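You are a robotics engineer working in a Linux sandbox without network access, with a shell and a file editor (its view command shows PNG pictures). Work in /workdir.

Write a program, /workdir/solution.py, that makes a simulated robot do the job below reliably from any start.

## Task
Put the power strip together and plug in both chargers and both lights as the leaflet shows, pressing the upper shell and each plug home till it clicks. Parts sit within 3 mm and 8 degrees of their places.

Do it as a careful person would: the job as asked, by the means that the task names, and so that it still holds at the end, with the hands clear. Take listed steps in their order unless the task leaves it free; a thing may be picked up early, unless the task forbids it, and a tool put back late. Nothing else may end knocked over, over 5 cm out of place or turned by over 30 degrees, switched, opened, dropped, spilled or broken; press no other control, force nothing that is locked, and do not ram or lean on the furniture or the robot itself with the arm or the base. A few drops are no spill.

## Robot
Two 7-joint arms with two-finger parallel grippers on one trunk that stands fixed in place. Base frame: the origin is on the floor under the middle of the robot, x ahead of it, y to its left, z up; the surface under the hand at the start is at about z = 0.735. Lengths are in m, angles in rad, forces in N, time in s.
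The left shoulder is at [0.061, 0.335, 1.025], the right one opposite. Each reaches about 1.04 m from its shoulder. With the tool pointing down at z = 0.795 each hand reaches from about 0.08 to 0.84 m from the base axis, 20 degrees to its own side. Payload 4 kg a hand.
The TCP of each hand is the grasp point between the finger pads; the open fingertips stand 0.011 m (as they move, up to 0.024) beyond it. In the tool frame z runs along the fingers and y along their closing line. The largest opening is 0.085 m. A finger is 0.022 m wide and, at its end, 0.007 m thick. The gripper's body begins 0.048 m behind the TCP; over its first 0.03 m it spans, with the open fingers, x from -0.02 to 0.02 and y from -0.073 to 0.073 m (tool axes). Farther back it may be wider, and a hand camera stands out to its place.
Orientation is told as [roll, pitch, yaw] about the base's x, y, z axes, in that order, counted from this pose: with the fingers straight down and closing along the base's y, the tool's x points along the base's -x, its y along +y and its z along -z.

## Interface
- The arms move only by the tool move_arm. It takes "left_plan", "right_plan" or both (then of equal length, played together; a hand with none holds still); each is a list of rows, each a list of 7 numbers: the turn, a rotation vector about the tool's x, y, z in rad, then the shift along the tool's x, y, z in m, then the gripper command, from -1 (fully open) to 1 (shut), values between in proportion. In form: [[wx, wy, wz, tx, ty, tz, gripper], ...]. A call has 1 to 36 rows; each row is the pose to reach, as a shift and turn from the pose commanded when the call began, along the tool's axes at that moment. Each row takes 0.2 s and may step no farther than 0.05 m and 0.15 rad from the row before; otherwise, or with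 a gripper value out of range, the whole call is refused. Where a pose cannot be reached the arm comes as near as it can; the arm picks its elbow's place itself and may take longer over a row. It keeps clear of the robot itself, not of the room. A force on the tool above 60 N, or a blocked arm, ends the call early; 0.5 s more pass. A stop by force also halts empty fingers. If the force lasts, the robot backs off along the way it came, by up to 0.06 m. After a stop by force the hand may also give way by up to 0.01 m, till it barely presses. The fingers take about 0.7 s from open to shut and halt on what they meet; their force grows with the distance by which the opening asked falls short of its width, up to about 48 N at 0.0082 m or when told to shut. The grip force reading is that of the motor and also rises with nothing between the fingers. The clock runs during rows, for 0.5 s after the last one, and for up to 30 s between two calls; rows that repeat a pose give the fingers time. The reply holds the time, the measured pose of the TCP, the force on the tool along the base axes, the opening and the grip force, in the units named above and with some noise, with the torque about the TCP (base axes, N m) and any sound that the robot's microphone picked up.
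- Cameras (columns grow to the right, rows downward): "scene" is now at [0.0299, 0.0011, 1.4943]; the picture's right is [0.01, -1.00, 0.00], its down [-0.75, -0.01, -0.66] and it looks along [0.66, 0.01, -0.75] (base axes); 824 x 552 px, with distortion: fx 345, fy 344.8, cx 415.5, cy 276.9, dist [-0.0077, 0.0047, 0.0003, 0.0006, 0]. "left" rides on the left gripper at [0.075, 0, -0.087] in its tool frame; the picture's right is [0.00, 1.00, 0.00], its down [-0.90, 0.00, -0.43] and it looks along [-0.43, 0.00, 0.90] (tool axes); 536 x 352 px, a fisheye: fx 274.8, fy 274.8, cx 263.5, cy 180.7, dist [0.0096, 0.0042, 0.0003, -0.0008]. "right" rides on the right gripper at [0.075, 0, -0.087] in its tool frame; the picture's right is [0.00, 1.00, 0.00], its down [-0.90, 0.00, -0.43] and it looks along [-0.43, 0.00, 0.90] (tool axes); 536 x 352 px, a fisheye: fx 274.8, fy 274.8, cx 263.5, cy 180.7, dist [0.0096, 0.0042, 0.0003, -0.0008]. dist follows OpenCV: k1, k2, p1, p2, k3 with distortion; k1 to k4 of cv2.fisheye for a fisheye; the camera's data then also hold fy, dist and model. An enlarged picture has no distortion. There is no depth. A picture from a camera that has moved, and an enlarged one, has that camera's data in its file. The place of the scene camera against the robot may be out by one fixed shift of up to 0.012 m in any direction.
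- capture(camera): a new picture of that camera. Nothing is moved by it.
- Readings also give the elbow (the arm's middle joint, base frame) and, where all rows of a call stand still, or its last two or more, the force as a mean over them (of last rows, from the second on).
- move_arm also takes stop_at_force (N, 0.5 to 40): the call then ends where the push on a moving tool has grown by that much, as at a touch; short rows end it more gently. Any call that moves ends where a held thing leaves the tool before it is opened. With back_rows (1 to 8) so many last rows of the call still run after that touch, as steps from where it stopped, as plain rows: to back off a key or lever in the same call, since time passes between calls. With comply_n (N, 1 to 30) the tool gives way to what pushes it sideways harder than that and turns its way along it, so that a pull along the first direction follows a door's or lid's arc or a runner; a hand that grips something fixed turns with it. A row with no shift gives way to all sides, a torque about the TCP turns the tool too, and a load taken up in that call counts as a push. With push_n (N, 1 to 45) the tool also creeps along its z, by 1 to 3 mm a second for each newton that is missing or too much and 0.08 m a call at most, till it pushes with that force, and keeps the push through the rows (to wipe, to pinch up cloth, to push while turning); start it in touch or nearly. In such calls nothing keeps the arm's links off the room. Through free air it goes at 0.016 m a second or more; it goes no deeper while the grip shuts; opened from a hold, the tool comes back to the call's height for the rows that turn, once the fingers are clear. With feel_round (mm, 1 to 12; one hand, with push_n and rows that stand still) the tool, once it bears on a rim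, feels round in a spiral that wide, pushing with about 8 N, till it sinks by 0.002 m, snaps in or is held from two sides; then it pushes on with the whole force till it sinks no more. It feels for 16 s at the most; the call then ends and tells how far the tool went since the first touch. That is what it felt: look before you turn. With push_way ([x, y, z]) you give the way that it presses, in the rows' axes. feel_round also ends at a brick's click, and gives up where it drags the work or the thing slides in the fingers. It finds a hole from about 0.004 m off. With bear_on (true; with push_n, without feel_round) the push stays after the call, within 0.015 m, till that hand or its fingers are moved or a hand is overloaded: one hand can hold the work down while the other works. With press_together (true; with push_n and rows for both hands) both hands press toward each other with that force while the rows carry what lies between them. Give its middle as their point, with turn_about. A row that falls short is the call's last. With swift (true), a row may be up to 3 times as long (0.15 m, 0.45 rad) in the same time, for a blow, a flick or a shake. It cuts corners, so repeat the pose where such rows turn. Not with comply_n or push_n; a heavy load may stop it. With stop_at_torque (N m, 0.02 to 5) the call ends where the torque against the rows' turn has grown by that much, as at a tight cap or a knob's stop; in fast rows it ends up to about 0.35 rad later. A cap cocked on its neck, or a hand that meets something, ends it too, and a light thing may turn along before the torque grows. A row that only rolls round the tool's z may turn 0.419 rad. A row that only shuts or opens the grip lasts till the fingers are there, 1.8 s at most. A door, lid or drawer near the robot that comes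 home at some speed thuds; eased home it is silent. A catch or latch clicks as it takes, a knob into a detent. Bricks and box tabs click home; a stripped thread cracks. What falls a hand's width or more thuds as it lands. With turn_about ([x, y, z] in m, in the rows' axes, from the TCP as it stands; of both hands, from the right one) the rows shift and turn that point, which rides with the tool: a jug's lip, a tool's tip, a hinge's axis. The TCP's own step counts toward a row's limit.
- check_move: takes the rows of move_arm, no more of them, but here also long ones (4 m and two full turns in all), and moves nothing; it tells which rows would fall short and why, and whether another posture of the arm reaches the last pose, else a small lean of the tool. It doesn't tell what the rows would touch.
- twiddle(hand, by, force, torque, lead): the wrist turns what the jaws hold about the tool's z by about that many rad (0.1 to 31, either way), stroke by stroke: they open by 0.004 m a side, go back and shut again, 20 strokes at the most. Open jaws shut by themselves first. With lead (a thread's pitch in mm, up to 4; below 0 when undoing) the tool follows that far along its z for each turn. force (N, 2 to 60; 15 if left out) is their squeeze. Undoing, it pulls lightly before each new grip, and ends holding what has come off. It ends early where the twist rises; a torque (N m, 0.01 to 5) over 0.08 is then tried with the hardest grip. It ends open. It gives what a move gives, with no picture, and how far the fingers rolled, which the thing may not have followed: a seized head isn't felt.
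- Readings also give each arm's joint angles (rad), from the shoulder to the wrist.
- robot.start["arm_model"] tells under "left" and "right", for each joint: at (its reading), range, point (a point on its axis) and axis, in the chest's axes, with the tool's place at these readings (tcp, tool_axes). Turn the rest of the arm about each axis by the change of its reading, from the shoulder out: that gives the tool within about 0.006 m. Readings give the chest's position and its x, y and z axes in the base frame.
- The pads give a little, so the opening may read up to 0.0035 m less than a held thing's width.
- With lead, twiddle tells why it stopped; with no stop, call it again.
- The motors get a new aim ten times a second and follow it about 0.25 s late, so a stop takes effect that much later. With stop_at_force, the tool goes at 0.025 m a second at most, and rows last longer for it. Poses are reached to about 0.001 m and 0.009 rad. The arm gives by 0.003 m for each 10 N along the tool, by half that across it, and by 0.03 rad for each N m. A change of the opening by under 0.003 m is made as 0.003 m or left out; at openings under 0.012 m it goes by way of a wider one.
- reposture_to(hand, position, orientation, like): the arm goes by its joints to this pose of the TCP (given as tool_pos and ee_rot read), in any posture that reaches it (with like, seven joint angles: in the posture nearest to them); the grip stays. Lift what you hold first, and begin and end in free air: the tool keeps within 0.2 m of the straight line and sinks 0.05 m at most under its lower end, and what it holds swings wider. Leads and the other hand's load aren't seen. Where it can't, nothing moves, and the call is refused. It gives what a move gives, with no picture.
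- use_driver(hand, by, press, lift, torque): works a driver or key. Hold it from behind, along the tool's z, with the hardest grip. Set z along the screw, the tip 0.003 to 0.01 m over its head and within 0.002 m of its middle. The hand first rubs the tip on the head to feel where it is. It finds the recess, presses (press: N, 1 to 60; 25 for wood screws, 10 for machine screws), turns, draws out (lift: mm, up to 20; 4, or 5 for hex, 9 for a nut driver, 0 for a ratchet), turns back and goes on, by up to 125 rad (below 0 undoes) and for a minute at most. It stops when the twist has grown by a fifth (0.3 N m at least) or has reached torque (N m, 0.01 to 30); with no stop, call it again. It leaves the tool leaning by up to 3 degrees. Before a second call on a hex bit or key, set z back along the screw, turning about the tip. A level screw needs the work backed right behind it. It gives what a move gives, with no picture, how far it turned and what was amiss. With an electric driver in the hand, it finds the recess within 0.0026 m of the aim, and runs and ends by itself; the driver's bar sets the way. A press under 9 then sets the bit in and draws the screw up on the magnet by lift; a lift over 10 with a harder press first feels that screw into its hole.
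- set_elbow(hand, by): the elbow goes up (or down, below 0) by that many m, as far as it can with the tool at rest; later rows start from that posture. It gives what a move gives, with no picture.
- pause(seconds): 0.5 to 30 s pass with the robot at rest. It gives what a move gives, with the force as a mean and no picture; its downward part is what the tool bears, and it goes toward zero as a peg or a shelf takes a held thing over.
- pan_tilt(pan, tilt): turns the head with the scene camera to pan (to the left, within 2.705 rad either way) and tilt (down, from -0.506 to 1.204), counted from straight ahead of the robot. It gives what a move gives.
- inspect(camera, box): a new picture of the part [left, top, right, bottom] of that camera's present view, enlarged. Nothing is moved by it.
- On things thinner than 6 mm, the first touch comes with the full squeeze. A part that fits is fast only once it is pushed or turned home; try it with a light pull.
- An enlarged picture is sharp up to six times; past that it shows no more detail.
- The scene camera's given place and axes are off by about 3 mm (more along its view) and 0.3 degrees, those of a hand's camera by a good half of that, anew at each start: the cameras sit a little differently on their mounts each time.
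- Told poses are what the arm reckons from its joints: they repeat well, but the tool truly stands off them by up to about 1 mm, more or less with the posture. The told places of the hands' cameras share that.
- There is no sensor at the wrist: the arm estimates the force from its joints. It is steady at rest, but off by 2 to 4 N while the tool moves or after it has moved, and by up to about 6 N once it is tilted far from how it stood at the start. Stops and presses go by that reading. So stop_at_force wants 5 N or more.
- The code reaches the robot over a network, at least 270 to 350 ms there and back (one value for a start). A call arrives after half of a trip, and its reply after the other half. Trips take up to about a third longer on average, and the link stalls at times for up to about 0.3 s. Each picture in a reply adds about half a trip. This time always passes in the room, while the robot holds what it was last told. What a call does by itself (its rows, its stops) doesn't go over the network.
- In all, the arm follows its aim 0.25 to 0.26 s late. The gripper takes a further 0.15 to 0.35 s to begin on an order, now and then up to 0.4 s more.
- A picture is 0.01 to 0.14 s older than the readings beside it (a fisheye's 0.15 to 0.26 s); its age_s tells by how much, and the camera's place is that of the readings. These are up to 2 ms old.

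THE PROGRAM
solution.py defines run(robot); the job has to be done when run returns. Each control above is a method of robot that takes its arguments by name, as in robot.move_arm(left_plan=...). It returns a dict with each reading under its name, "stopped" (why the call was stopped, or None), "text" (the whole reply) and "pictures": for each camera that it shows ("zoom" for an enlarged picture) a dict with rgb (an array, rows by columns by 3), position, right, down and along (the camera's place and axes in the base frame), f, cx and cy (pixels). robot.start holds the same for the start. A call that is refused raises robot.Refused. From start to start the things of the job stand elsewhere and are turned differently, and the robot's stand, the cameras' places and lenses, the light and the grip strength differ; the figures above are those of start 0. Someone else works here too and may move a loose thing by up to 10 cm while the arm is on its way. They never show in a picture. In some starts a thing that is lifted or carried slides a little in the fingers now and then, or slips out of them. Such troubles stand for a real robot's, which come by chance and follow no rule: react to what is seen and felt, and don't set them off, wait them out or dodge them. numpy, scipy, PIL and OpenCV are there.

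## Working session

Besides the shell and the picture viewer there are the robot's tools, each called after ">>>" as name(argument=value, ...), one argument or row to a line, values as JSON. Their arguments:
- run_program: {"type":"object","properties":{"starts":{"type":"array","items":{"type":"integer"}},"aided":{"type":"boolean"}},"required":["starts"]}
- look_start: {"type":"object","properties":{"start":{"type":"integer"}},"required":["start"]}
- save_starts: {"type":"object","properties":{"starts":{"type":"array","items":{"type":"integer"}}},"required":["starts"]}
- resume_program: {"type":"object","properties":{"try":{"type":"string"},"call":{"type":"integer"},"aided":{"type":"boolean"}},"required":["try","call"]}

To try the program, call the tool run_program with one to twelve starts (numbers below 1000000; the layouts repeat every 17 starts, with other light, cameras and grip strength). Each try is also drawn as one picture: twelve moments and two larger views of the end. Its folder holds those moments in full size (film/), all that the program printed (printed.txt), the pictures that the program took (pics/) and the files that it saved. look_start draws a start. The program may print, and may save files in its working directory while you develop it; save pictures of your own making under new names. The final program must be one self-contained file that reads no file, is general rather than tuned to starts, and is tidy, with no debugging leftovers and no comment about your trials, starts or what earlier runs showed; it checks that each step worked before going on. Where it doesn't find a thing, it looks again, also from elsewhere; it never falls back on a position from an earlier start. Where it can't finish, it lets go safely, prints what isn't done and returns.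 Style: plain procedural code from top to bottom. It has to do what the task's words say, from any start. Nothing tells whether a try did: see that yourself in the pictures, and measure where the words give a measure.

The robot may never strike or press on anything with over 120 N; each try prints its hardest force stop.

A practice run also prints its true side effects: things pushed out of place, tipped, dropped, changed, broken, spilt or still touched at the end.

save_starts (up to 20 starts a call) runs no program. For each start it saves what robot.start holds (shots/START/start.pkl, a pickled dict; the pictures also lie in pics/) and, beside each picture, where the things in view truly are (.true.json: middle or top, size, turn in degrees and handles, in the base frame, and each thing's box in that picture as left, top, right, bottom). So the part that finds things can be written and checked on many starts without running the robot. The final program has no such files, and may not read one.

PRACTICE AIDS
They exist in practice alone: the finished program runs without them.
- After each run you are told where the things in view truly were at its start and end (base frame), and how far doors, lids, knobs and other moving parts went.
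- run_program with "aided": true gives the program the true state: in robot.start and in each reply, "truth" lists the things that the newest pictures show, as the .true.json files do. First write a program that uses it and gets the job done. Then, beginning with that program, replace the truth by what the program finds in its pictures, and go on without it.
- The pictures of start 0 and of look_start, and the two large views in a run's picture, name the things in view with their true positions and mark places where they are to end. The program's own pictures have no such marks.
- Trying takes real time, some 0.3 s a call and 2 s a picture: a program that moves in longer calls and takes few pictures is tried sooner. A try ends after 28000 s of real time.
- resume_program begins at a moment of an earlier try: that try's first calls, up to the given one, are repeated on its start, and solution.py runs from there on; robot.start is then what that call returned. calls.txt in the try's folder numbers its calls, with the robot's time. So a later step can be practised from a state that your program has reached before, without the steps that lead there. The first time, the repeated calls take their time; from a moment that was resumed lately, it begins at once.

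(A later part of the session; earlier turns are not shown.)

```bash
cd /workdir && cat src/c_fit.py src/e_find.py
```

```text
# ---------------------------------------------------------------------------
# Colours and pictures.
# ---------------------------------------------------------------------------

# Each colour: a tolerance and a chain of points in the plane of log(red / green) and log(blue / green).
PALETTE = {
    "blue": (0.05, [(-0.32, 0.33), (-0.22, 0.28), (-0.15, 0.27)]),
    "grey": (0.05, [(-0.03, 0.18), (0.03, 0.08), (0.08, -0.02), (0.01, 0.0)]),
    "wood": (0.05, [(0.21, -0.17), (0.14, -0.22), (0.26, -0.29), (0.33, -0.38)]),
    "teal": (0.10, [(-1.25, 0.1), (-0.85, 0.14), (-0.5, 0.08), (-0.33, 0.04)]),
    "green": (0.09, [(-0.2, -0.15), (-0.33, -0.2), (-0.6, -0.2), (-0.65, -0.45), (-0.3, -0.4)]),
    "pink": (0.06, [(0.19, 0.08), (0.27, 0.12), (0.5, 0.19), (0.58, 0.24), (0.55, 0.08)]),
    "purple": (0.10, [(0.3, 0.45), (0.4, 0.58), (0.45, 0.75)]),
    "red": (0.15, [(0.9, -0.03), (1.3, -0.08), (1.7, -0.1)]),
    "yellow": (0.07, [(0.15, -0.6), (0.2, -0.9), (0.22, -1.35)]),
    "orange": (0.06, [(0.3, -0.58), (0.48, -0.85), (0.56, -1.05), (0.63, -0.7), (0.48, -0.36)]),
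    "steel": (0.3, [(-0.1, 0.2), (0.3, -0.3)]),
    "brass": (0.12, [(-0.15, -0.1), (-0.05, -0.45), (0.2, -0.65), (0.3, -1.1), (0.6, -0.8)]),
}
COLOURS = list(PALETTE)
BOARD_COLOUR = np.array([0.77, 1.0, 1.365])
GLARE = 235.0
EDGE_STRENGTH = 4.0
CHANCE_SCORE = np.array([0.08, 0.2, 0.12])


def colour_table():
    grid = np.stack(np.meshgrid(*[np.arange(-200, 200) / 100] * 2, indexing="ij"), -1)
    layers = []
    for tolerance, chain in PALETTE.values():
        least = np.inf
        for a, b in zip(np.array(chain[:-1]), np.array(chain[1:])):
            share = np.clip((grid - a) @ (b - a) / ((b - a) @ (b - a)), 0, 1)
            least = np.minimum(least, np.linalg.norm(grid - a - share[..., None] * (b - a), axis=-1))
        layers.append(1 / (1 + (least / (1.4 * tolerance)) ** 4))
    return np.array(layers, np.float32)


COLOUR_TABLE = colour_table()


def chroma(rgb):
    logs = np.log(rgb + 8)
    return logs[..., ::2] - logs[..., 1:2]


def likeness(rgb, colour):
    """From 0 to 1, how well pixels match a colour (a name, or numbers into COLOURS)."""
    cell = np.clip(np.rint(chroma(rgb) * 100) + 200, 0, 399).astype(int)
    return COLOUR_TABLE[COLOURS.index(colour) if isinstance(colour, str) else colour, cell[..., 0], cell[..., 1]]


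def told_pose(picture):
    turn = Rotation.from_matrix(np.array([picture["right"], picture["down"], picture["along"]]).T).as_rotvec()
    return frame(1000 * np.array(picture["position"]), turn)


def make_view(picture, mount_error=np.eye(4), cast=(1, 1, 1)):
    """An enlarged picture, ready for fitting."""
    told = told_pose(picture)
    image = cv2.GaussianBlur(np.asarray(picture["rgb"], np.float32) / np.float32(cast), (0, 0), 0.9)
    return dict(image=image, told=told, pose=told @ mount_error, f=picture["f"], hand=[],
                centre=np.array([picture["cx"], picture["cy"]]))


def project(view, points):
    """Pixels of points given in the camera's frame."""
    return points[..., :2] / np.maximum(points[..., 2:], 1.0) * view["f"] + view["centre"]


def in_picture(view, pixels, margin=4):
    return ((pixels >= margin) & (pixels < np.array(view["image"].shape[1::-1]) - 1 - margin)).all(-1)


# ---------------------------------------------------------------------------
# Fitting shapes to the edges in pictures.
# ---------------------------------------------------------------------------

def shape_lines(body, pose, view):
    """Rows of: start, end, a point on the material's side, colour, kind of edge and owning solid."""
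    eye, rows = inv(pose)[:3, 3], []

    def add(starts, ends, inner, colour, kind, owner):
        rows.append(np.hstack([starts, ends, np.broadcast_to(inner, starts.shape),
                               np.tile((COLOURS.index(colour), kind, owner), (len(starts), 1))]))

    for index, solid in enumerate(body["solids"]):
        if not solid["colour"]:
            continue
        pixels = project(view, apply(pose, solid["skin"])).astype(np.float32)
        rim = solid["skin"][cv2.convexHull(pixels, returnPoints=False)[:, 0]]
        add(rim, np.roll(rim, 1, 0), solid["middle"], solid["colour"],
            CREASE if solid["colour"] == "steel" else BORDER, index)
        if not solid["radius"] and not solid["round"]:
            facing = np.sign(eye - solid["middle"]) * (np.abs(eye - solid["middle"]) > 1.05 * solid["half"] + 4)
            for axis in np.eye(3):
                if np.count_nonzero(facing * (1 - axis)) == 2:
                    ends = solid["middle"] + solid["half"] * (facing * (1 - axis) + [[-1], [1]] * axis)
                    add(ends[:1], ends[1:], solid["middle"], solid["colour"], CREASE, index)
    for points, colour in body["holes"]:
        add(points, np.roll(points, 1, 0), 1.2 * points - 0.2 * points.mean(0), colour, HOLE, -1)
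    return np.vstack(rows)


def outline(body, pose, view, covers=(), spacing=5):
    """Points along the shape's visible edges, with their pixels, outward normals, colours and kinds.

    The pose of the shape, and of the things that may cover it, is given in the camera's frame.
    """
    lines = shape_lines(body, pose, view)
    ends = project(view, apply(pose, lines[:, :6].reshape(-1, 2, 3)))
    lengths = np.clip(np.linalg.norm(ends[:, 1] - ends[:, 0], axis=1), 1e-6, 3000)
    run = np.cumsum(lengths)
    marks = np.arange(spacing / 2, run[-1], spacing)
    which = np.searchsorted(run, marks)
    lines, share = lines[which], (run[which] - marks) / lengths[which]
    points = lines[:, :3] + share[:, None] * (lines[:, 3:6] - lines[:, :3])
    seen = apply(pose, points)
    pixels = project(view, seen)
    normals = unit(ends[which, 1] - ends[which, 0])[:, ::-1] * (1, -1)
    normals *= np.sign(((pixels - project(view, apply(pose, lines[:, 6:9]))) * normals).sum(1))[:, None]
    colours, kinds, owners = lines[:, 9:].T.astype(int)
    keep = (seen[:, 2] > 20) & in_picture(view, pixels) & ~hidden_by(body, pose, np.zeros(3), seen, owners)
    for cover, cover_pose, grow in covers:
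        keep &= ~hidden_by(cover, cover_pose, np.zeros(3), seen, grow=grow)
    for index, solid in enumerate(body["solids"]):
        if solid["colour"]:
            alike = (kinds == BORDER) & (owners != index) & (colours == COLOURS.index(solid["colour"]))
            if alike.any():
                kinds[alike & hidden_by(dict(solids=[solid]), pose, np.zeros(3), 3 * seen)] = CREASE
    scale = view["f"] / np.median(seen[keep, 2]) if keep.any() else 1.0
    return dict(points=points[keep], pixels=pixels[keep], normals=normals[keep], colours=colours[keep],
                kinds=kinds[keep], scale=scale, view=view)


def rarity(normals):
    """Weights that let the few points on a long thing's ends count beside the many on its sides."""
    some = normals[::1 + len(normals) // 300]
    weights = np.maximum(((normals @ some.T) ** 4).mean(1, keepdims=True), 0.03) ** -0.7
    return weights / weights.mean()


def edges_near(marks, reach):
    """Offsets along the normals, and scores, of the likeliest edges within so many pixels of an outline."""
    steps = np.arange(-reach - 4, reach + 5, dtype=np.float32)
    normals, profile = marks["normals"], 0
    for aside in (-2, 0, 2):
        grid = (marks["pixels"] + aside * normals[:, ::-1] * (1, -1))[:, None] + steps[:, None] * normals[:, None]
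        profile = profile + cv2.remap(marks["view"]["image"], grid.astype(np.float32), None, cv2.INTER_LINEAR,
                                      borderMode=cv2.BORDER_REPLICATE) / 3
    level = 16 * np.sqrt(profile + 8)
    slope = np.linalg.norm(level[:, 4:-2] - level[:, 2:-4], axis=2)
    before, here, after = slope[:, :-2], slope[:, 1:-1], slope[:, 2:]
    offsets = steps[4:-4] + 0.5 * (before - after) / np.minimum(before - 2 * here + after, -1e-6)
    scores = np.where((here >= before) & (here > after) & (here > EDGE_STRENGTH), here / (here + 3 * EDGE_STRENGTH), 0)
    alike = likeness(profile, marks["colours"][:, None])
    inside, outside = np.maximum(alike[:, :-8], alike[:, 2:-6]), np.minimum(alike[:, 8:], alike[:, 6:-2])
    darker = level[:, 1:-7].sum(2) > level[:, 7:-1].sum(2)
    kinds = marks["kinds"][:, None]
    scores = scores * (0.1 + 0.9 * inside) * np.select(
        [kinds == BORDER, kinds == CREASE], [1 - 0.6 * outside, 0.15 + 0.6 * outside], 0.2 + 0.8 * darker)
    best = np.argsort(-scores, axis=1)[:, :4]
    scores = np.take_along_axis(scores, best, 1)
    return np.where(scores > 0, np.take_along_axis(offsets, best, 1), 1e3), scores


def fit_edges(body, views, place, spread, covers=None, reaches=(4, 1.5, 0.8), spacing=5):
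    """Finds the numbers x for which the shape, at place(x, view) in the camera's frame, lies on the edges.

    spread tells how far each number may be from zero beforehand. Returns x, the mean edge score along
    the visible outline, and the length of outline that the pictures bear out less the length they belie.
    """
    spread = np.array(spread, float)
    x = np.zeros(len(spread))
    for reach in reaches:
        slopes, offsets, scores, scales, chances = [], [], [], [], []
        for view in views:
            marks = outline(body, place(x, view), view, covers(view) if covers else (), spacing)
            if len(marks["points"]) < 5:
                continue
            shifted = [project(view, apply(place(x + 1e-3 * step, view), marks["points"])) for step in np.eye(len(x))]
            slopes.append((((np.array(shifted) - marks["pixels"]) * marks["normals"]).sum(2) / 1e-3).T)
            found = edges_near(marks, int(max(3, reach * marks["scale"])))
            shares = rarity(marks["normals"])
            offsets.append(found[0])
            scores.append(shares * found[1])
            scales.append(np.full(shares.shape, marks["scale"]))
            chances.append(shares * CHANCE_SCORE[marks["kinds"], None])
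        if not slopes:
            return x, 0.0, 0.0
        slopes, offsets, scores, scales, chances = map(np.vstack, (slopes, offsets, scores, scales, chances))
        step = search_step(slopes / scales, offsets / scales, scores, spread, x, reach) if reach > 1.9 else 0 * x
        for width in (0.25, 0.2, 0.15, 0.15):
            misses = offsets - (slopes @ step)[:, None]
            weights = scores * np.exp(-0.5 * (misses / np.maximum(width * min(reach, 3) * scales, 1.0)) ** 2)
            choice = weights.argmax(1)[:, None]
            offset, weight = np.take_along_axis(offsets, choice, 1), np.take_along_axis(weights, choice, 1)
            trust = weight / (1.5 + 0.2 * scales) ** 2
            normal = slopes.T @ (slopes * trust) + np.diag(spread ** -2)
            step = np.linalg.solve(normal, (slopes.T @ (trust * offset))[:, 0] - x / spread ** 2)
        x = x + step
    return x, weight.mean(), ((weight - chances) * spacing / scales).sum()


def search_step(slopes, offsets, scores, spread, x, reach):
    """A random search for the step that brings most of the outline near good edges."""
    dice = np.random.default_rng(0)
    some = dice.permutation(len(slopes))[:250]
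    slopes, offsets, scores = slopes[some], offsets[some], scores[some]
    scatter = np.linalg.inv(slopes.T @ slopes / len(slopes) / (0.35 * reach) ** 2 + np.diag(spread ** -2))
    root, kept = np.linalg.cholesky(scatter), np.zeros((1, len(x)))
    for count, size, width in ((600, 1.0, 0.2), (300, 0.4, 0.15), (300, 0.2, 0.1)):
        steps = kept[dice.integers(len(kept), size=count)] + size * dice.normal(size=(count, len(x))) @ root.T
        steps = np.vstack([kept, steps])
        misses = (offsets - (steps @ slopes.T)[..., None]) / (width * reach)
        worth = (scores / (1 + misses ** 2)).max(2).mean(1) - 0.002 * (((x + steps) / spread) ** 2).sum(1)
        kept = steps[np.argsort(-worth)[:10]]
    return kept[0]



# ---------------------------------------------------------------------------
# Finding things. A thing is a dict with its kind, its pose (None while unknown) and its goal.
# ---------------------------------------------------------------------------

RESTS = [frame(turn=turn) for turn in ((0, 0, 0), (0, QUARTER, 0), (QUARTER, 0, 0), (np.pi, 0, 0))]


def body_of(thing):
    return KINDS[thing["kind"]]["body"]


def centre_of(thing):
    return apply(thing["pose"], body_of(thing)["middle"])


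def is_done(world, kind):
    return any(thing["done"] for thing in world["things"] if thing["kind"] == kind)


def scenery(world, *without):
    """Shapes and poses of all that is known to stand on the table."""
    return [(JIG, world["strip"]), (LEAFLET, world["leaflet"])] + [
        (body_of(thing), thing["pose"]) for thing in world["things"]
        if thing["pose"] is not None and not any(thing is other for other in without)]


def nudged(pose, x, about):
    """A pose after a small shift and a turn in hundredths of a radian."""
    return moved(pose, x[:3], np.array(x[3:6]) / 100, about)


def covers_in(view, others):
    back = inv(view["pose"])
    return [(body, back @ pose, 0.5) for body, pose in others + view["hand"]]


def near_things(others, body, pose, reach=60):
    skin = apply(pose, body["skin"][::max(1, len(body["skin"]) // 60)])
    return [(other, place) for other, place in others if distance_to(other, place, skin).min() < reach]


def fit_pose(body, pose, views, spread, others=(), reaches=(4, 1.5, 0.8), axes=np.eye(4), about=None):
    """Lays a shape on its edges. spread holds the shifts and turns (0.01 rad) allowed, along the given axes."""
    others = near_things(others, body, pose)
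    local, pivot = inv(axes) @ pose, apply(inv(axes), apply(pose, body["middle"]) if about is None else about)
    x, score, support = fit_edges(body, views, lambda x, view: inv(view["pose"]) @ axes @ nudged(local, x, pivot),
                                  spread, lambda view: covers_in(view, others), reaches)
    return axes @ nudged(local, x, pivot), score, support


def paint(canvas, body, pose, view, corner=(0, 0), scale=1.0, value=None):
    """Draws a shape's solids from far to near, with their colours' numbers from 1 or with one value."""
    pose = inv(view["pose"]) @ pose
    solids = sorted(body["solids"], key=lambda solid: -np.linalg.norm(apply(pose, solid["middle"])))
    if value is None:
        patches = [(solid["skin"], COLOURS.index(solid["colour"]) + 1) for solid in solids if solid["colour"]]
        patches += [(line, 0) for line, _ in body["holes"] if inv(pose)[2, 3] > line[0, 2]]
    else:
        patches = [(solid["skin"], value) for solid in solids]
    for points, number in patches:
        seen = apply(pose, points)
        if seen[:, 2].max() > 20:
            pixels = np.clip(((project(view, seen) - corner + 0.5) * scale - 0.5) * 8, -3e5, 3e5)
            cv2.fillConvexPoly(canvas, cv2.convexHull(pixels.astype(np.int32)), number, shift=3)
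    return canvas


def evidence(view, body, others, scale):
    """For each colour of a shape, a reduced picture of how much each pixel speaks for it (-0.5 to 0.5)."""
    image = cv2.resize(view["image"], None, fx=scale, fy=scale, interpolation=cv2.INTER_AREA)
    taken = np.zeros(image.shape[:2], np.uint8)
    for value, shapes in ((2, others), (3, view["hand"])):
        for other, pose in shapes:
            paint(taken, other, pose, view, scale=scale, value=1 if other is JIG else value)
    layers = {}
    for colour in {solid["colour"] for solid in body["solids"]} - {None, "steel"}:
        layer = likeness(image, colour) - 0.5
        layer = np.where(image.max(2) < GLARE, layer, np.maximum(layer, -0.05))
        explained = taken >= (1 if colour in ("grey", "brass") else 2)
        layers[COLOURS.index(colour) + 1] = np.select(
            [taken == 3, explained], [0, np.minimum(layer, -0.1) / 2], layer).astype(np.float32)
    return layers


def colour_match(body, pose, view, others):
    """How well the visible pixels of a shape have its colours, from -1 to 1."""
    scale = 0.35
    image = cv2.resize(view["image"], None, fx=scale, fy=scale, interpolation=cv2.INTER_AREA)
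    numbers = paint(np.zeros(image.shape[:2], np.uint8), body, pose, view, scale=scale)
    inside = in_picture(view, project(view, apply(inv(view["pose"]) @ pose, body["skin"])), -8).mean()
    whole = np.count_nonzero(numbers) * (1.0 if inside > 0.9 else 3.0)
    eye = view["pose"][:3, 3]
    for other, place in view["hand"] + [(other, place) for other, place in others if other is not JIG
                                        and np.linalg.norm(place[:3, 3] - eye) < np.linalg.norm(pose[:3, 3] - eye)]:
        paint(numbers, other, place, view, scale=scale, value=0)
    shown = (numbers > 0) & ((image.max(2) < GLARE) | (numbers == COLOURS.index("grey") + 1))
    return (2 * likeness(image[shown], numbers[shown] - 1) - 1).sum() / max(shown.sum(), 0.4 * whole, 20)


def on_level(view, pixels, height):
    """Where the rays through pixels meet a level plane."""
    rays = np.c_[(np.atleast_2d(pixels) - view["centre"]) / view["f"], np.ones(len(np.atleast_2d(pixels)))]
    rays, eye = rays @ view["pose"][:3, :3].T, view["pose"][:3, 3]
    return eye + rays * (height - eye[2]) / np.minimum(rays[:, 2:], -1e-3)


def over_strip(world, point):
    return (np.abs(apply(inv(world["strip"]), point)[:2]) < (135, 27)).all()


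def support_height(world, point):
    """The height of the table, the board or the strip as far as it is built, under a point."""
    if over_strip(world, point):
        return world["strip"][2, 3] + (STRIP_TOP if is_done(world, "upper shell") else 12.0)
    x, y, _ = apply(inv(world["strip"]), point)
    on_board = distance_to(BOARD, np.eye(4), (x, y, -1)) < 0
    return world["strip"][2, 3] - (0.0 if on_board else BOARD_THICKNESS)


def attitudes(body, tumbled):
    """The ways in which a shape may lie: on one of its sides or, after a fall, also aslant."""
    size = np.linalg.norm(body["skin"] - body["middle"], axis=1).max()
    rests = RESTS
    if tumbled:
        pitches = np.arange(-3, 4) * min(np.pi / 7, 12 / size)
        rolls = np.arange(7 if body["even"] else 12) * np.pi / 6
        rests = [frame(turn=pitch * EY) @ frame(turn=roll * EX) for pitch in pitches for roll in rolls]
    for rest in rests:
        rise = np.ptp(apply(rest, body["skin"])[:, 2]) / 2
        span = np.pi if body["even"] and abs(rest[2, 2]) > 0.999 else 2 * np.pi
        if rise < 42:
            for yaw in np.arange(0, span, span / np.ceil(span * size / (10 if tumbled else 6))):
                yield frame(rise * EZ, yaw * EZ) @ rest @ frame(-body["middle"])


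def blobs(world, view, mask, scale, near, reach):
    """The middles and boxes of the largest patches in a reduced mask that lie on the table near a point."""
    spots = on_level(view, (np.c_[columns, rows] + 0.5) / scale - 0.5, near[2])
    mask = mask.astype(np.uint8)
    mask[rows, columns] = (np.linalg.norm(spots - near, axis=1) < reach) & (distance_to(TABLE_TOP, world["strip"], spots) < 0)
    _, _, boxes, centres = cv2.connectedComponentsWithStats(cv2.morphologyEx(mask, cv2.MORPH_OPEN, np.ones((3, 3))))
    least = max(0.15 * boxes[1:, 4].max(initial=0), 30 * (scale * view["f"] / np.linalg.norm(near - view["pose"][:3, 3])) ** 2)
    return [((centres[blob] + 0.5) / scale - 0.5, boxes[blob, :4])
            for blob in 1 + np.argsort(-boxes[1:, 4])[:5] if boxes[blob, 4] >= least]


def guesses(world, kind, view, others, near, radius, tumbled):
    """Likely resting poses of a kind of part in a picture, from its colours alone; the best first."""
    body = KINDS[kind]["body"]
    size = np.linalg.norm(body["skin"] - body["middle"], axis=1).max()
    per_mm = view["f"] / np.linalg.norm(near - view["pose"][:3, 3])
    scale = min(1.0, (0.9 if size < 100 else 0.5) / per_mm)
    layers = evidence(view, body, others, scale)
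    telling = np.max(list(layers.values()), 0) if tumbled else layers[COLOURS.index(KINDS[kind]["colour"]) + 1]
    pad = int(2.6 * size * per_mm * scale)
    layers = {number: np.pad(layer, pad, constant_values=-0.1) for number, layer in layers.items()}
    found, poses = [], list(attitudes(body, tumbled))
    for (pixel, box), pose in itertools.product(blobs(world, view, telling > 0, scale, near, radius + size), poses):
        rise, level = apply(pose, body["middle"])[2], world["strip"][2, 3]
        for _ in range(2):
            level = support_height(world, on_level(view, pixel, level + rise)[0])
        pose = moved(pose, on_level(view, pixel, level + rise)[0] - rise * EZ)
        pixels = project(view, apply(inv(view["pose"]) @ pose, body["skin"]))
        corner = pixels.min(0) - 2 / scale
        extent = np.minimum(np.ptp(pixels, axis=0) * scale + 5, pad).astype(int)
        stamp = paint(np.zeros(extent[::-1], np.uint8), body, pose, view, corner, scale)
        low, high = box[:2] + pad - extent * 3 // 4, box[:2] + box[2:] + pad + extent * 3 // 4 + 1
        votes = sum(cv2.matchTemplate(layer[low[1]:high[1], low[0]:high[0]], (stamp == colour).astype(np.float32), cv2.TM_CCORR)
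                    for colour, layer in layers.items())
        _, best, _, place = cv2.minMaxLoc(votes)
        shift = (place + low - pad) / scale - corner
        found.append((best, moved(pose, np.diff(on_level(view, [pixel, pixel + shift], level + rise), axis=0)[0])))
    return [pose for best, pose in sorted(found, key=lambda item: -item[0]) if best > 0]


def alike(body, a, b, gap=10.0, twist=0.45):
    """Whether a shape looks nearly the same in two poses."""
    twists = [off_by(a @ frame(turn=(0, 0, yaw)), b)[1] for yaw in (0, np.pi * body["even"])]
    return np.linalg.norm(apply(a, body["middle"]) - apply(b, body["middle"])) < gap and min(twists) < twist


def judge(body, pose, view, others, spread, reaches=(4, 1.5, 0.8)):
    """The fitted pose, its merit (about 1 if true, under 0.5 if false) and the weight of its evidence."""
    pose, edges, support = fit_pose(body, pose, [view], spread, others, reaches)
    colours = max(0.0, 0.2 + 0.8 * colour_match(body, pose, view, others))
    return pose, np.sqrt(2.2 * edges * colours), support * colours * (1 + 0.3 * pose[2, 2])


def judge_both_ways(body, pose, view, others, spread, reaches):
    """The better of a pose and the same turned head over heels, which may differ by no more than the pins."""
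    middle = body["solids"][0]["middle"]
    first = judge(body, pose, view, others, spread, reaches)
    second = judge(body, first[0] @ frame(middle, (np.pi, 0, 0)) @ frame(-middle), view, others, spread, reaches)
    return second if second[2] > 1.1 * max(first[2], 0) else first


def times_missed(thing, pose):
    """How often a close look has failed to find a thing at about this place."""
    return sum(np.linalg.norm(apply(pose, body_of(thing)["middle"]) - place) < 20 for place in thing["missed"])


def search_view(world, thing, view, near, radius):
    """The best pose of a thing within a radius of a point, its merit and the weight of its evidence."""
    body, others = body_of(thing), scenery(world, thing)
    results = [(None, 0.0, 0.0)]
    for tumbled, most in ((False, 12), (True, 24)):
        tried = []
        for guess in guesses(world, thing["kind"], view, others, near, radius, tumbled):
            if times_missed(thing, guess) < 2 and not any(alike(body, guess, pose) for pose in tried):
                tried.append(guess)
                results.append(judge(body, guess, view, others, (4, 4, 4, 10, 10, 10), (5, 2, 1)))
            if len(tried) == most:
                break
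        best = max(results, key=lambda result: result[2])
        if best[0] is not None:
            results.append(judge_both_ways(body, best[0], view, others, (4, 4, 6, 10, 10, 10), (5, 2, 1)))
        if not thing["fallen"]:
            break
    return max(results, key=lambda result: result[2])


def board_pixels(view):
    mask = cv2.morphologyEx((likeness(view["image"], "blue") > 0.3).astype(np.uint8), cv2.MORPH_OPEN, np.ones((3, 3)))
    count, labels, boxes, _ = cv2.connectedComponentsWithStats(mask)
    if count < 2:
        raise Trouble("the blue work board isn't in view")
    return np.nonzero(labels == 1 + boxes[1:, 4].argmax())


def colour_cast(view):
    """A camera's tint, from how the board looks in it."""
    colour = np.median(view["image"][board_pixels(view)], 0)
    return colour / colour[1] / BOARD_COLOUR


def find_board(view):
    """The strip's frame from a picture of the whole table, and its edge score."""
    rows, columns = board_pixels(view)
    level = TABLE_HEIGHT + BOARD_THICKNESS
    centre, sides, angle = cv2.minAreaRect(on_level(view, np.c_[columns, rows], level)[:, :2].astype(np.float32))
    yaw = np.radians(angle) + (QUARTER if sides[1] > sides[0] else 0)
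    fits = [fit_pose(JIG, frame((*centre, level), (0, 0, yaw + turn)) @ frame(-BOARD["middle"] * (1, 1, 0)), [view],
                     (8, 8, 0.1, 0.1, 0.1, 2), reaches=(15, 6, 3, 2)) for turn in (0, np.pi)]
    return max(fits, key=lambda fit: fit[1])[:2]


def correct_camera(world, views, spread, reaches):
    """Fits the error of a camera's mount, and the strip's place, to pictures of the jig."""
    strip, others = world["strip"], scenery(world)[2:]

    def mount(x):
        return frame(x[:3], x[3:6] / 100)

    def place(x):
        return moved(strip, (x[6], x[7], 0), (0, 0, x[8] / 100))

    x, score, _ = fit_edges(JIG, views, lambda x, view: inv(view["pose"] @ mount(x)) @ place(x), spread,
                            lambda view: covers_in(view, others), reaches)
    for view in views:
        view["pose"] = view["pose"] @ mount(x)
    return mount(x), place(x), score
```

```bash
cd /workdir && cat src/f_plan.py src/g_travel.py
```

```text
# ---------------------------------------------------------------------------
# Room for the hand: height maps of what stands on the table, one cell to the millimetre.
# ---------------------------------------------------------------------------

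MAP_CORNER = np.array([200.0, -850.0])
MAP_SIZE = np.array([950, 1700])
# Grades of clearance, each as a distance aside and a distance above.
CLEARANCES = ((1, 0.7), (2, 1.5), (4, 2.5), (8, 3.5))


def height_map(world, *without):
    heights = np.full(MAP_SIZE, TABLE_HEIGHT, np.float32)
    for body, pose in [(BOARD, world["strip"])] + scenery(world, *without):
        back = inv(pose)
        ray = np.where(np.abs(back[:3, 2]) < 1e-9, 1e-9, back[:3, 2])
        for solid in body["solids"]:
            corners = apply(pose, solid["middle"] + SIGNS * solid["half"])[:, :2] - MAP_CORNER
            low, high = np.clip([corners.min(0), corners.max(0) + 1], 0, MAP_SIZE).astype(int)
            cells = np.mgrid[low[0]:high[0], low[1]:high[1], 0:1][..., 0].transpose(1, 2, 0) + (*MAP_CORNER, 0)
            starts = apply(back, cells) - solid["middle"]
            a, b = (-solid["half"] - starts) / ray, (solid["half"] - starts) / ray
            enter, leave = np.minimum(a, b).max(-1), np.maximum(a, b).min(-1)
            window = heights[low[0]:high[0], low[1]:high[1]]
            window[:] = np.where(enter < leave, np.maximum(window, leave), window)
    return heights


def widened(heights, aside, above=0.0):
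    return cv2.dilate(heights, cv2.getStructuringElement(cv2.MORPH_ELLIPSE, (2 * aside + 1,) * 2)) + above


def graded_maps(world, *without):
    heights = height_map(world, *without)
    return [widened(heights, *grade) for grade in CLEARANCES]


def headroom(heights, points):
    """The least height of points (along the last but one axis) over a map."""
    cells = np.clip(np.rint(points[..., :2] - MAP_CORNER).astype(int), 0, MAP_SIZE - 1)
    return (points[..., 2] - heights[cells[..., 0], cells[..., 1]]).min(-1)


@functools.lru_cache(None)
def hand_points(opening, spread):
    fingers = surface_points(finger_solids(opening, spread), (2.8, 2.8, 5, 5, 7, 7, 9, 9))
    return np.vstack([fingers, HAND_BODY_POINTS])


def underside(points):
    """The lowest of the points over each patch of floor, leaving out those too high to meet anything."""
    points = points[np.argsort(points[:, 2])]
    points = points[(points[:, 2] < points[0, 2] + 85) | (np.abs(points[:, :2]).max(1) > 60)]
    return points[np.unique(np.rint(points[:, :2] / 2.5) @ (1, 1000), return_index=True)[1]]


def clearance_grades(maps, turn, positions, opening, spread):
    """For a turn of the tool and each of its positions, how many grades of clearance the hand keeps."""
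    points, grades = underside(hand_points(opening, spread) @ turn.T), np.zeros(len(positions), int)
    for grade, heights in enumerate(maps):
        alive = np.nonzero(grades == grade)[0]
        grades[alive] += headroom(heights, positions[alive, None] + points) > 0
    return grades


# ---------------------------------------------------------------------------
# Choosing how to grip a part so that the same grip can also put it where it is to go.
# ---------------------------------------------------------------------------

LOOK_RISE = 45.0
MOST_LEAN = np.radians(62)
UPPER_ARM, FOREARM = 420.8, 314.4
PICK_SPREADS = (7.0, 3.5)
GRADE_WORTH = np.array([-np.inf, -3.5, -1.5, -0.4, 0.0])


def strain(world, hand, turn, positions):
    """What it costs the arm to hold the tool at these positions or a little over them; infinite if it can't."""
    wrists = positions - WRIST_LENGTH * turn[:, 2] - world[hand]["shoulder"]
    span = np.maximum(np.linalg.norm(wrists, axis=1), np.linalg.norm(wrists + LOOK_RISE * EZ, axis=1))
    along = unit(wrists)
    at_wrist = np.arccos(np.clip((span ** 2 + FOREARM ** 2 - UPPER_ARM ** 2) / (2 * span * FOREARM), -1, 1))
    forearms = np.cos(at_wrist)[:, None] * along - np.sin(at_wrist)[:, None] * unit(EZ - along[:, 2:] * along)
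    bend = np.arccos(np.clip(forearms @ turn[:, 2], -1, 1))
    wound = wrist_turn(world, hand, axes_frame(positions.mean(0), *turn.T))[0]
    lean = np.arccos(np.clip(-turn[2, 2], -1, 1))
    cost = (np.maximum(span - 700, 0) / 20) ** 2 + (lean / 0.8) ** 2 + 4 * np.maximum(0.45 - bend, 0)
    cost += 0.1 * abs(wound - 1.5) + 3 * max(0.4 - wound, wound - 5.0, 0)
    return np.where((span < ARM_REACH) & (bend < 1.95) & (0.05 < wound < 5.5), cost, np.inf)


@functools.lru_cache(None)
def holds_of(kind, number, angle):
    """Where the tool can stand on a pair of faces with its fingers at an angle, and how well each place holds."""
    body, face = KINDS[kind]["body"], KINDS[kind]["faces"][number]
    across, first, second = np.eye(3)[(face["axis"] + np.arange(3)) % 3]
    along = np.cos(angle) * first + np.sin(angle) * second
    aside, width = np.cross(across, along), (face["high"] - face["low"]) @ across
    sizes, middle = (face["high"] - face["low"]) * (1 - across), (face["high"] + face["low"]) / 2
    steps = [((np.arange(n) + 0.5) / n - 0.5) * size for n, size in zip(np.maximum(sizes // 1.2, 1), sizes)]
    patch = middle + np.array(list(itertools.product(*steps)))
    steps = [np.linspace(-0.6, 0.6, 13) * max(size, 14) * (size > 0) if size < 100 else np.linspace(-48, 48, 9)
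             for size in sizes]
    tips = middle + np.unique(list(itertools.product(*steps)), axis=0)
    depth = (tips @ along)[:, None] - patch @ along
    touch = (np.abs((tips @ aside)[:, None] - patch @ aside) < 11) & (depth > 0) & (depth < 37)
    area = touch.mean(1) * np.prod(sizes + across)
    off = touch @ patch / np.maximum(touch.sum(1), 1)[:, None] - body["middle"]
    worth = face["worth"] + 1.5 * np.log(np.clip(area, 1, 400) / 100) - np.linalg.norm(off * (1, 1, 0.3), axis=1) / 15
    positions = apply(face["axes"], tips - fingertip(width) * along)
    turn = face["axes"][:3, :3] @ np.array([aside, across, along]).T
    local = (surface_points(body["solids"], [3.5] * 9)[None] - positions[:, None]) @ turn
    in_line = np.abs(local[..., 0]) < 12.5
    under_pad = in_line & (np.abs(local[..., 1]) > width / 2 + 0.5) & (local[..., 2] < fingertip(width) + 1.5)
    in_palm = (np.abs(local[..., 0]) < 22) & (local[..., 2] < -32)
    free = (area > face["least_area"]) & ~(under_pad | in_palm).any(1)
    return turn, positions[free], worth[free], width


def release_spread(width):
    """How far each finger opens to let go; the jaws can't stand at under 12 mm."""
    return max(3.0, (13 - width) / 2)


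def can_point(turn):
    """Whether the tool's lean, and the tilt of its closing line, are within bounds."""
    return turn[2, 2] < -np.cos(MOST_LEAN) and abs(turn[2, 1]) < 0.72


def picks_for(world, kind, pose, maps):
    """All the grips with which a hand can take a part at a pose, each with the worth of its holds."""
    picks = []
    for number, angle in itertools.product(range(len(KINDS[kind]["faces"])), np.radians(np.arange(0, 360, 5))):
        grip, holds, worth, width = holds_of(kind, number, angle)
        if not len(holds) or not can_point(pose[:3, :3] @ grip):
            continue
        starts, spreads = apply(pose, holds), np.maximum(PICK_SPREADS, release_spread(width))
        for grip in (grip, grip * (-1, -1, 1)):
            turn = pose[:3, :3] @ grip
            costs = {hand: strain(world, hand, turn, starts) for hand in HANDS}
            if np.isinf(list(costs.values())).all():
                continue
            room = np.array([GRADE_WORTH[clearance_grades(maps, turn, starts, width, spread)] - 1.2 * index
                             for index, spread in enumerate(spreads)])
            for hand in HANDS:
                total = worth + room.max(0) - costs[hand]
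                good = np.isfinite(total)
                if good.any():
                    picks.append(dict(hand=hand, grip=grip, width=width, holds=holds[good], worth=total[good], pose=pose,
                                      openings=width + 2 * spreads[room.argmax(0)[good]]))
    return picks


def plans_for(world, picks, targets, maps, seated, drop=0.0):
    """Ways to put a part at one of the targets with one of the grips that can take it, the best first."""
    plans = []
    for pick, target in itertools.product(picks, targets):
        hand, width, turn = pick["hand"], pick["width"], target[:3, :3] @ pick["grip"]
        if not can_point(turn):
            continue
        ends = apply(raised(target, drop), pick["holds"])
        total = pick["worth"] - strain(world, hand, turn, ends)
        if np.isfinite(total).any():
            total = total + 0.6 * GRADE_WORTH[clearance_grades(maps, turn, ends, width, release_spread(width))]
        best = total.argmax()
        if np.isfinite(total[best]):
            grasp = axes_frame(pick["holds"][best], *pick["grip"].T)
            winding = [wrist_turn(world, hand, place @ grasp)[0] for place in (pick["pose"], target)]
            plans.append(dict(hand=hand, grasp=grasp, width=width, opening=pick["openings"][best], target=target,
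                              seated=seated, worth=total[best] - 0.2 * np.ptp(winding)))
    return sorted(plans, key=lambda plan: -plan["worth"])


def goals_of(world, thing):
    goal = world["strip"] @ frame(thing["goal"])
    return [goal, goal @ frame(turn=(0, 0, np.pi))] if KINDS[thing["kind"]]["reversible"] else [goal]


def free_spots(world, thing, maps):
    """Places on the board with the most room around them, near the robot and the part rather than far."""
    level = world["strip"][2, 3]
    room = cv2.distanceTransform((np.abs(maps[0] - level - CLEARANCES[0][1]) < 0.5).astype(np.uint8), cv2.DIST_L2, 5)
    open_air = cv2.distanceTransform((maps[0] < level + 6).astype(np.uint8), cv2.DIST_L2, 5)
    cells = np.argwhere(room[::10, ::10] > 34) * 10
    spots = np.c_[cells + MAP_CORNER, np.full(len(cells), level)]
    worth = np.minimum(open_air[tuple(cells.T)], 75) - 0.15 * spots[:, 0] - 0.05 * np.linalg.norm(
        spots - centre_of(thing), axis=1)
    chosen = []
    for spot in spots[np.argsort(-worth)]:
        if all(np.linalg.norm(spot - other) > 70 for other in chosen):
            chosen.append(spot)
    return chosen[:4]


def seating_plans(world, thing, picks, maps):
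    return plans_for(world, picks, goals_of(world, thing), maps, True, KINDS[thing["kind"]].get("drop", 0.0))


def staging_plans(world, thing, picks, maps):
    """Ways to move a part to a free spot from which it can be put in its place, the best first."""
    body, spots = body_of(thing), free_spots(world, thing, maps)
    sides = [rest for rest in RESTS + [frame(turn=(0, -QUARTER, 0)), frame(turn=(-QUARTER, 0, 0))]
             if steady(body, rest)]
    sides.sort(key=lambda rest: -rest[2, :3] @ thing["pose"][2, :3])
    for rest, spot in itertools.product(sides[:5], spots):
        plans, rise = [], np.ptp(apply(rest, body["skin"])[:, 2]) / 2
        for yaw in np.arange(8) * np.pi / 4:
            stage = frame(spot + rise * EZ, (0, 0, yaw)) @ rest @ frame(-body["middle"])
            if headroom(maps[-1], apply(stage, surface_points(body["solids"], [5] * 9))) < -CLEARANCES[-1][1] - 1:
                continue
            there = plans_for(world, picks, [stage], maps, False)[:3]
            onward = there and seating_plans(world, thing, picks_for(world, thing["kind"], stage, maps), maps)
            if onward:
                plans += [dict(plan, worth=plan["worth"] + onward[0]["worth"]) for plan in there]
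        if plans:
            return sorted(plans, key=lambda plan: -plan["worth"])
    return []


def steady(body, rest):
    """Whether a shape can stand in an attitude: low enough, and on a base that isn't narrow."""
    points = apply(rest, body["skin"])
    base = points[points[:, 2] < points[:, 2].min() + 1.5]
    return np.ptp(base[:, :2], axis=0).min() > 0.3 * np.ptp(points[:, 2])


# ---------------------------------------------------------------------------
# Getting about.
# ---------------------------------------------------------------------------

LOOSE_HEIGHT = 45.0
TOUCH = 8.0
PARKING_YAW = 1.2
PARKING_JOINTS = [-0.45, 0.1, 0.0, 1.8, 0.0, 1.2, 2.2]


def parking_pose(hand):
    return tool_pose((380, 480 * SIDE[hand], 1000), PARKING_YAW * SIDE[hand])


def unwind(world, hand):
    """Parks an arm, from free air, in the posture that all other moves start from."""
    arm, pose = world[hand], parking_pose(hand)
    try:
        note_readings(world, world["robot"].reposture_to(
            hand=hand, position=list(pose[:3, 3] / 1000), orientation=[0, 0, PARKING_YAW * SIDE[hand]],
            like=PARKING_JOINTS))
        arm["aim"] = arm["pose"]
    except world["robot"].Refused:
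        move(world, hand, pose)


def route(world, hand, start, goal, opening, load=None, grasp=None):
    """The two corners of a way up, across and down that keeps the hand and its load clear."""
    points = hand_points(round(opening), 0.0)
    if load:
        points = np.vstack([points, apply(inv(grasp), surface_points(body_of(load)["solids"], [8] * 9))])
    heights = np.maximum(widened(height_map(world, load), 12, 10), world["strip"][2, 3] + LOOSE_HEIGHT)
    level = max(pose[2, 3] - headroom(heights, apply(pose, points))
                for pose in [start] + poses_between(world, hand, start, goal, 20))
    return [raised(pose, max(0.0, level - pose[2, 3])) for pose in (start, goal)]


def go(world, hand, goal, **options):
    """A move through free air; nothing should stop it."""
    stopped = move(world, hand, goal, **options)
    if stopped:
        raise Trouble(f"the {hand} hand was stopped: {stopped}")


def go_over(world, hand, pose):
    """Brings the tool straight over a pose, at the height where it is."""
    go(world, hand, raised(pose, world[hand]["aim"][2, 3] - pose[2, 3]), step=15.0, settle=1)


def lower(world, hand, goal, step=5.0):
    """Goes slowly to a pose, or till the hand touches something. Returns how far it stayed above it."""
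    move(world, hand, goal, step=step, touching=True, stop_at_force=TOUCH)
    return world[hand]["pose"][2, 3] - goal[2, 3]


def travel(world, hand, goal, opening=None):
    """Takes the tool over everything to a pose, or to the lowest safe place above it."""
    arm = world[hand]
    if off_by(goal, parking_pose(hand))[0] > 1:
        park(world, OTHER[hand])
    widest = arm["width"] if arm["load"] else max(arm["width"], opening or 0)
    up, over = route(world, hand, arm["aim"], goal, widest, arm["load"], arm.get("grasp"))
    if up[2, 3] > arm["aim"][2, 3] + 2:
        go(world, hand, up, step=15.0 if arm["load"] else 30.0)
    go(world, hand, over, step=32.0 if arm["load"] else 46.0, opening=opening, settle=2)
    if off_by(arm["pose"], over)[0] > 8:
        raise Trouble(f"the {hand} hand fell short")


def park(world, hand):
    if off_by(world[hand]["pose"], parking_pose(hand))[0] > 20:
        travel(world, hand, parking_pose(hand))


def in_reach(world, hand, poses):
    """Whether the robot says that the tool can go through the poses."""
    path = [world[hand]["aim"]]
    for pose in poses:
        path += poses_between(world, hand, path[-1], pose, 200)
    rows = np.array(rows_for(path[0], path[1:], world[hand]["opening"]))
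    for before, row in zip(rows, rows[1:]):
        if np.linalg.norm(row[:3] - before[:3]) > np.pi:
            row[:3] -= 2 * np.pi * unit(row[:3])
    try:
        return "fall short" not in world["robot"].check_move(**{hand + "_plan": rows.tolist()})["text"]
    except world["robot"].Refused:
        return False
```

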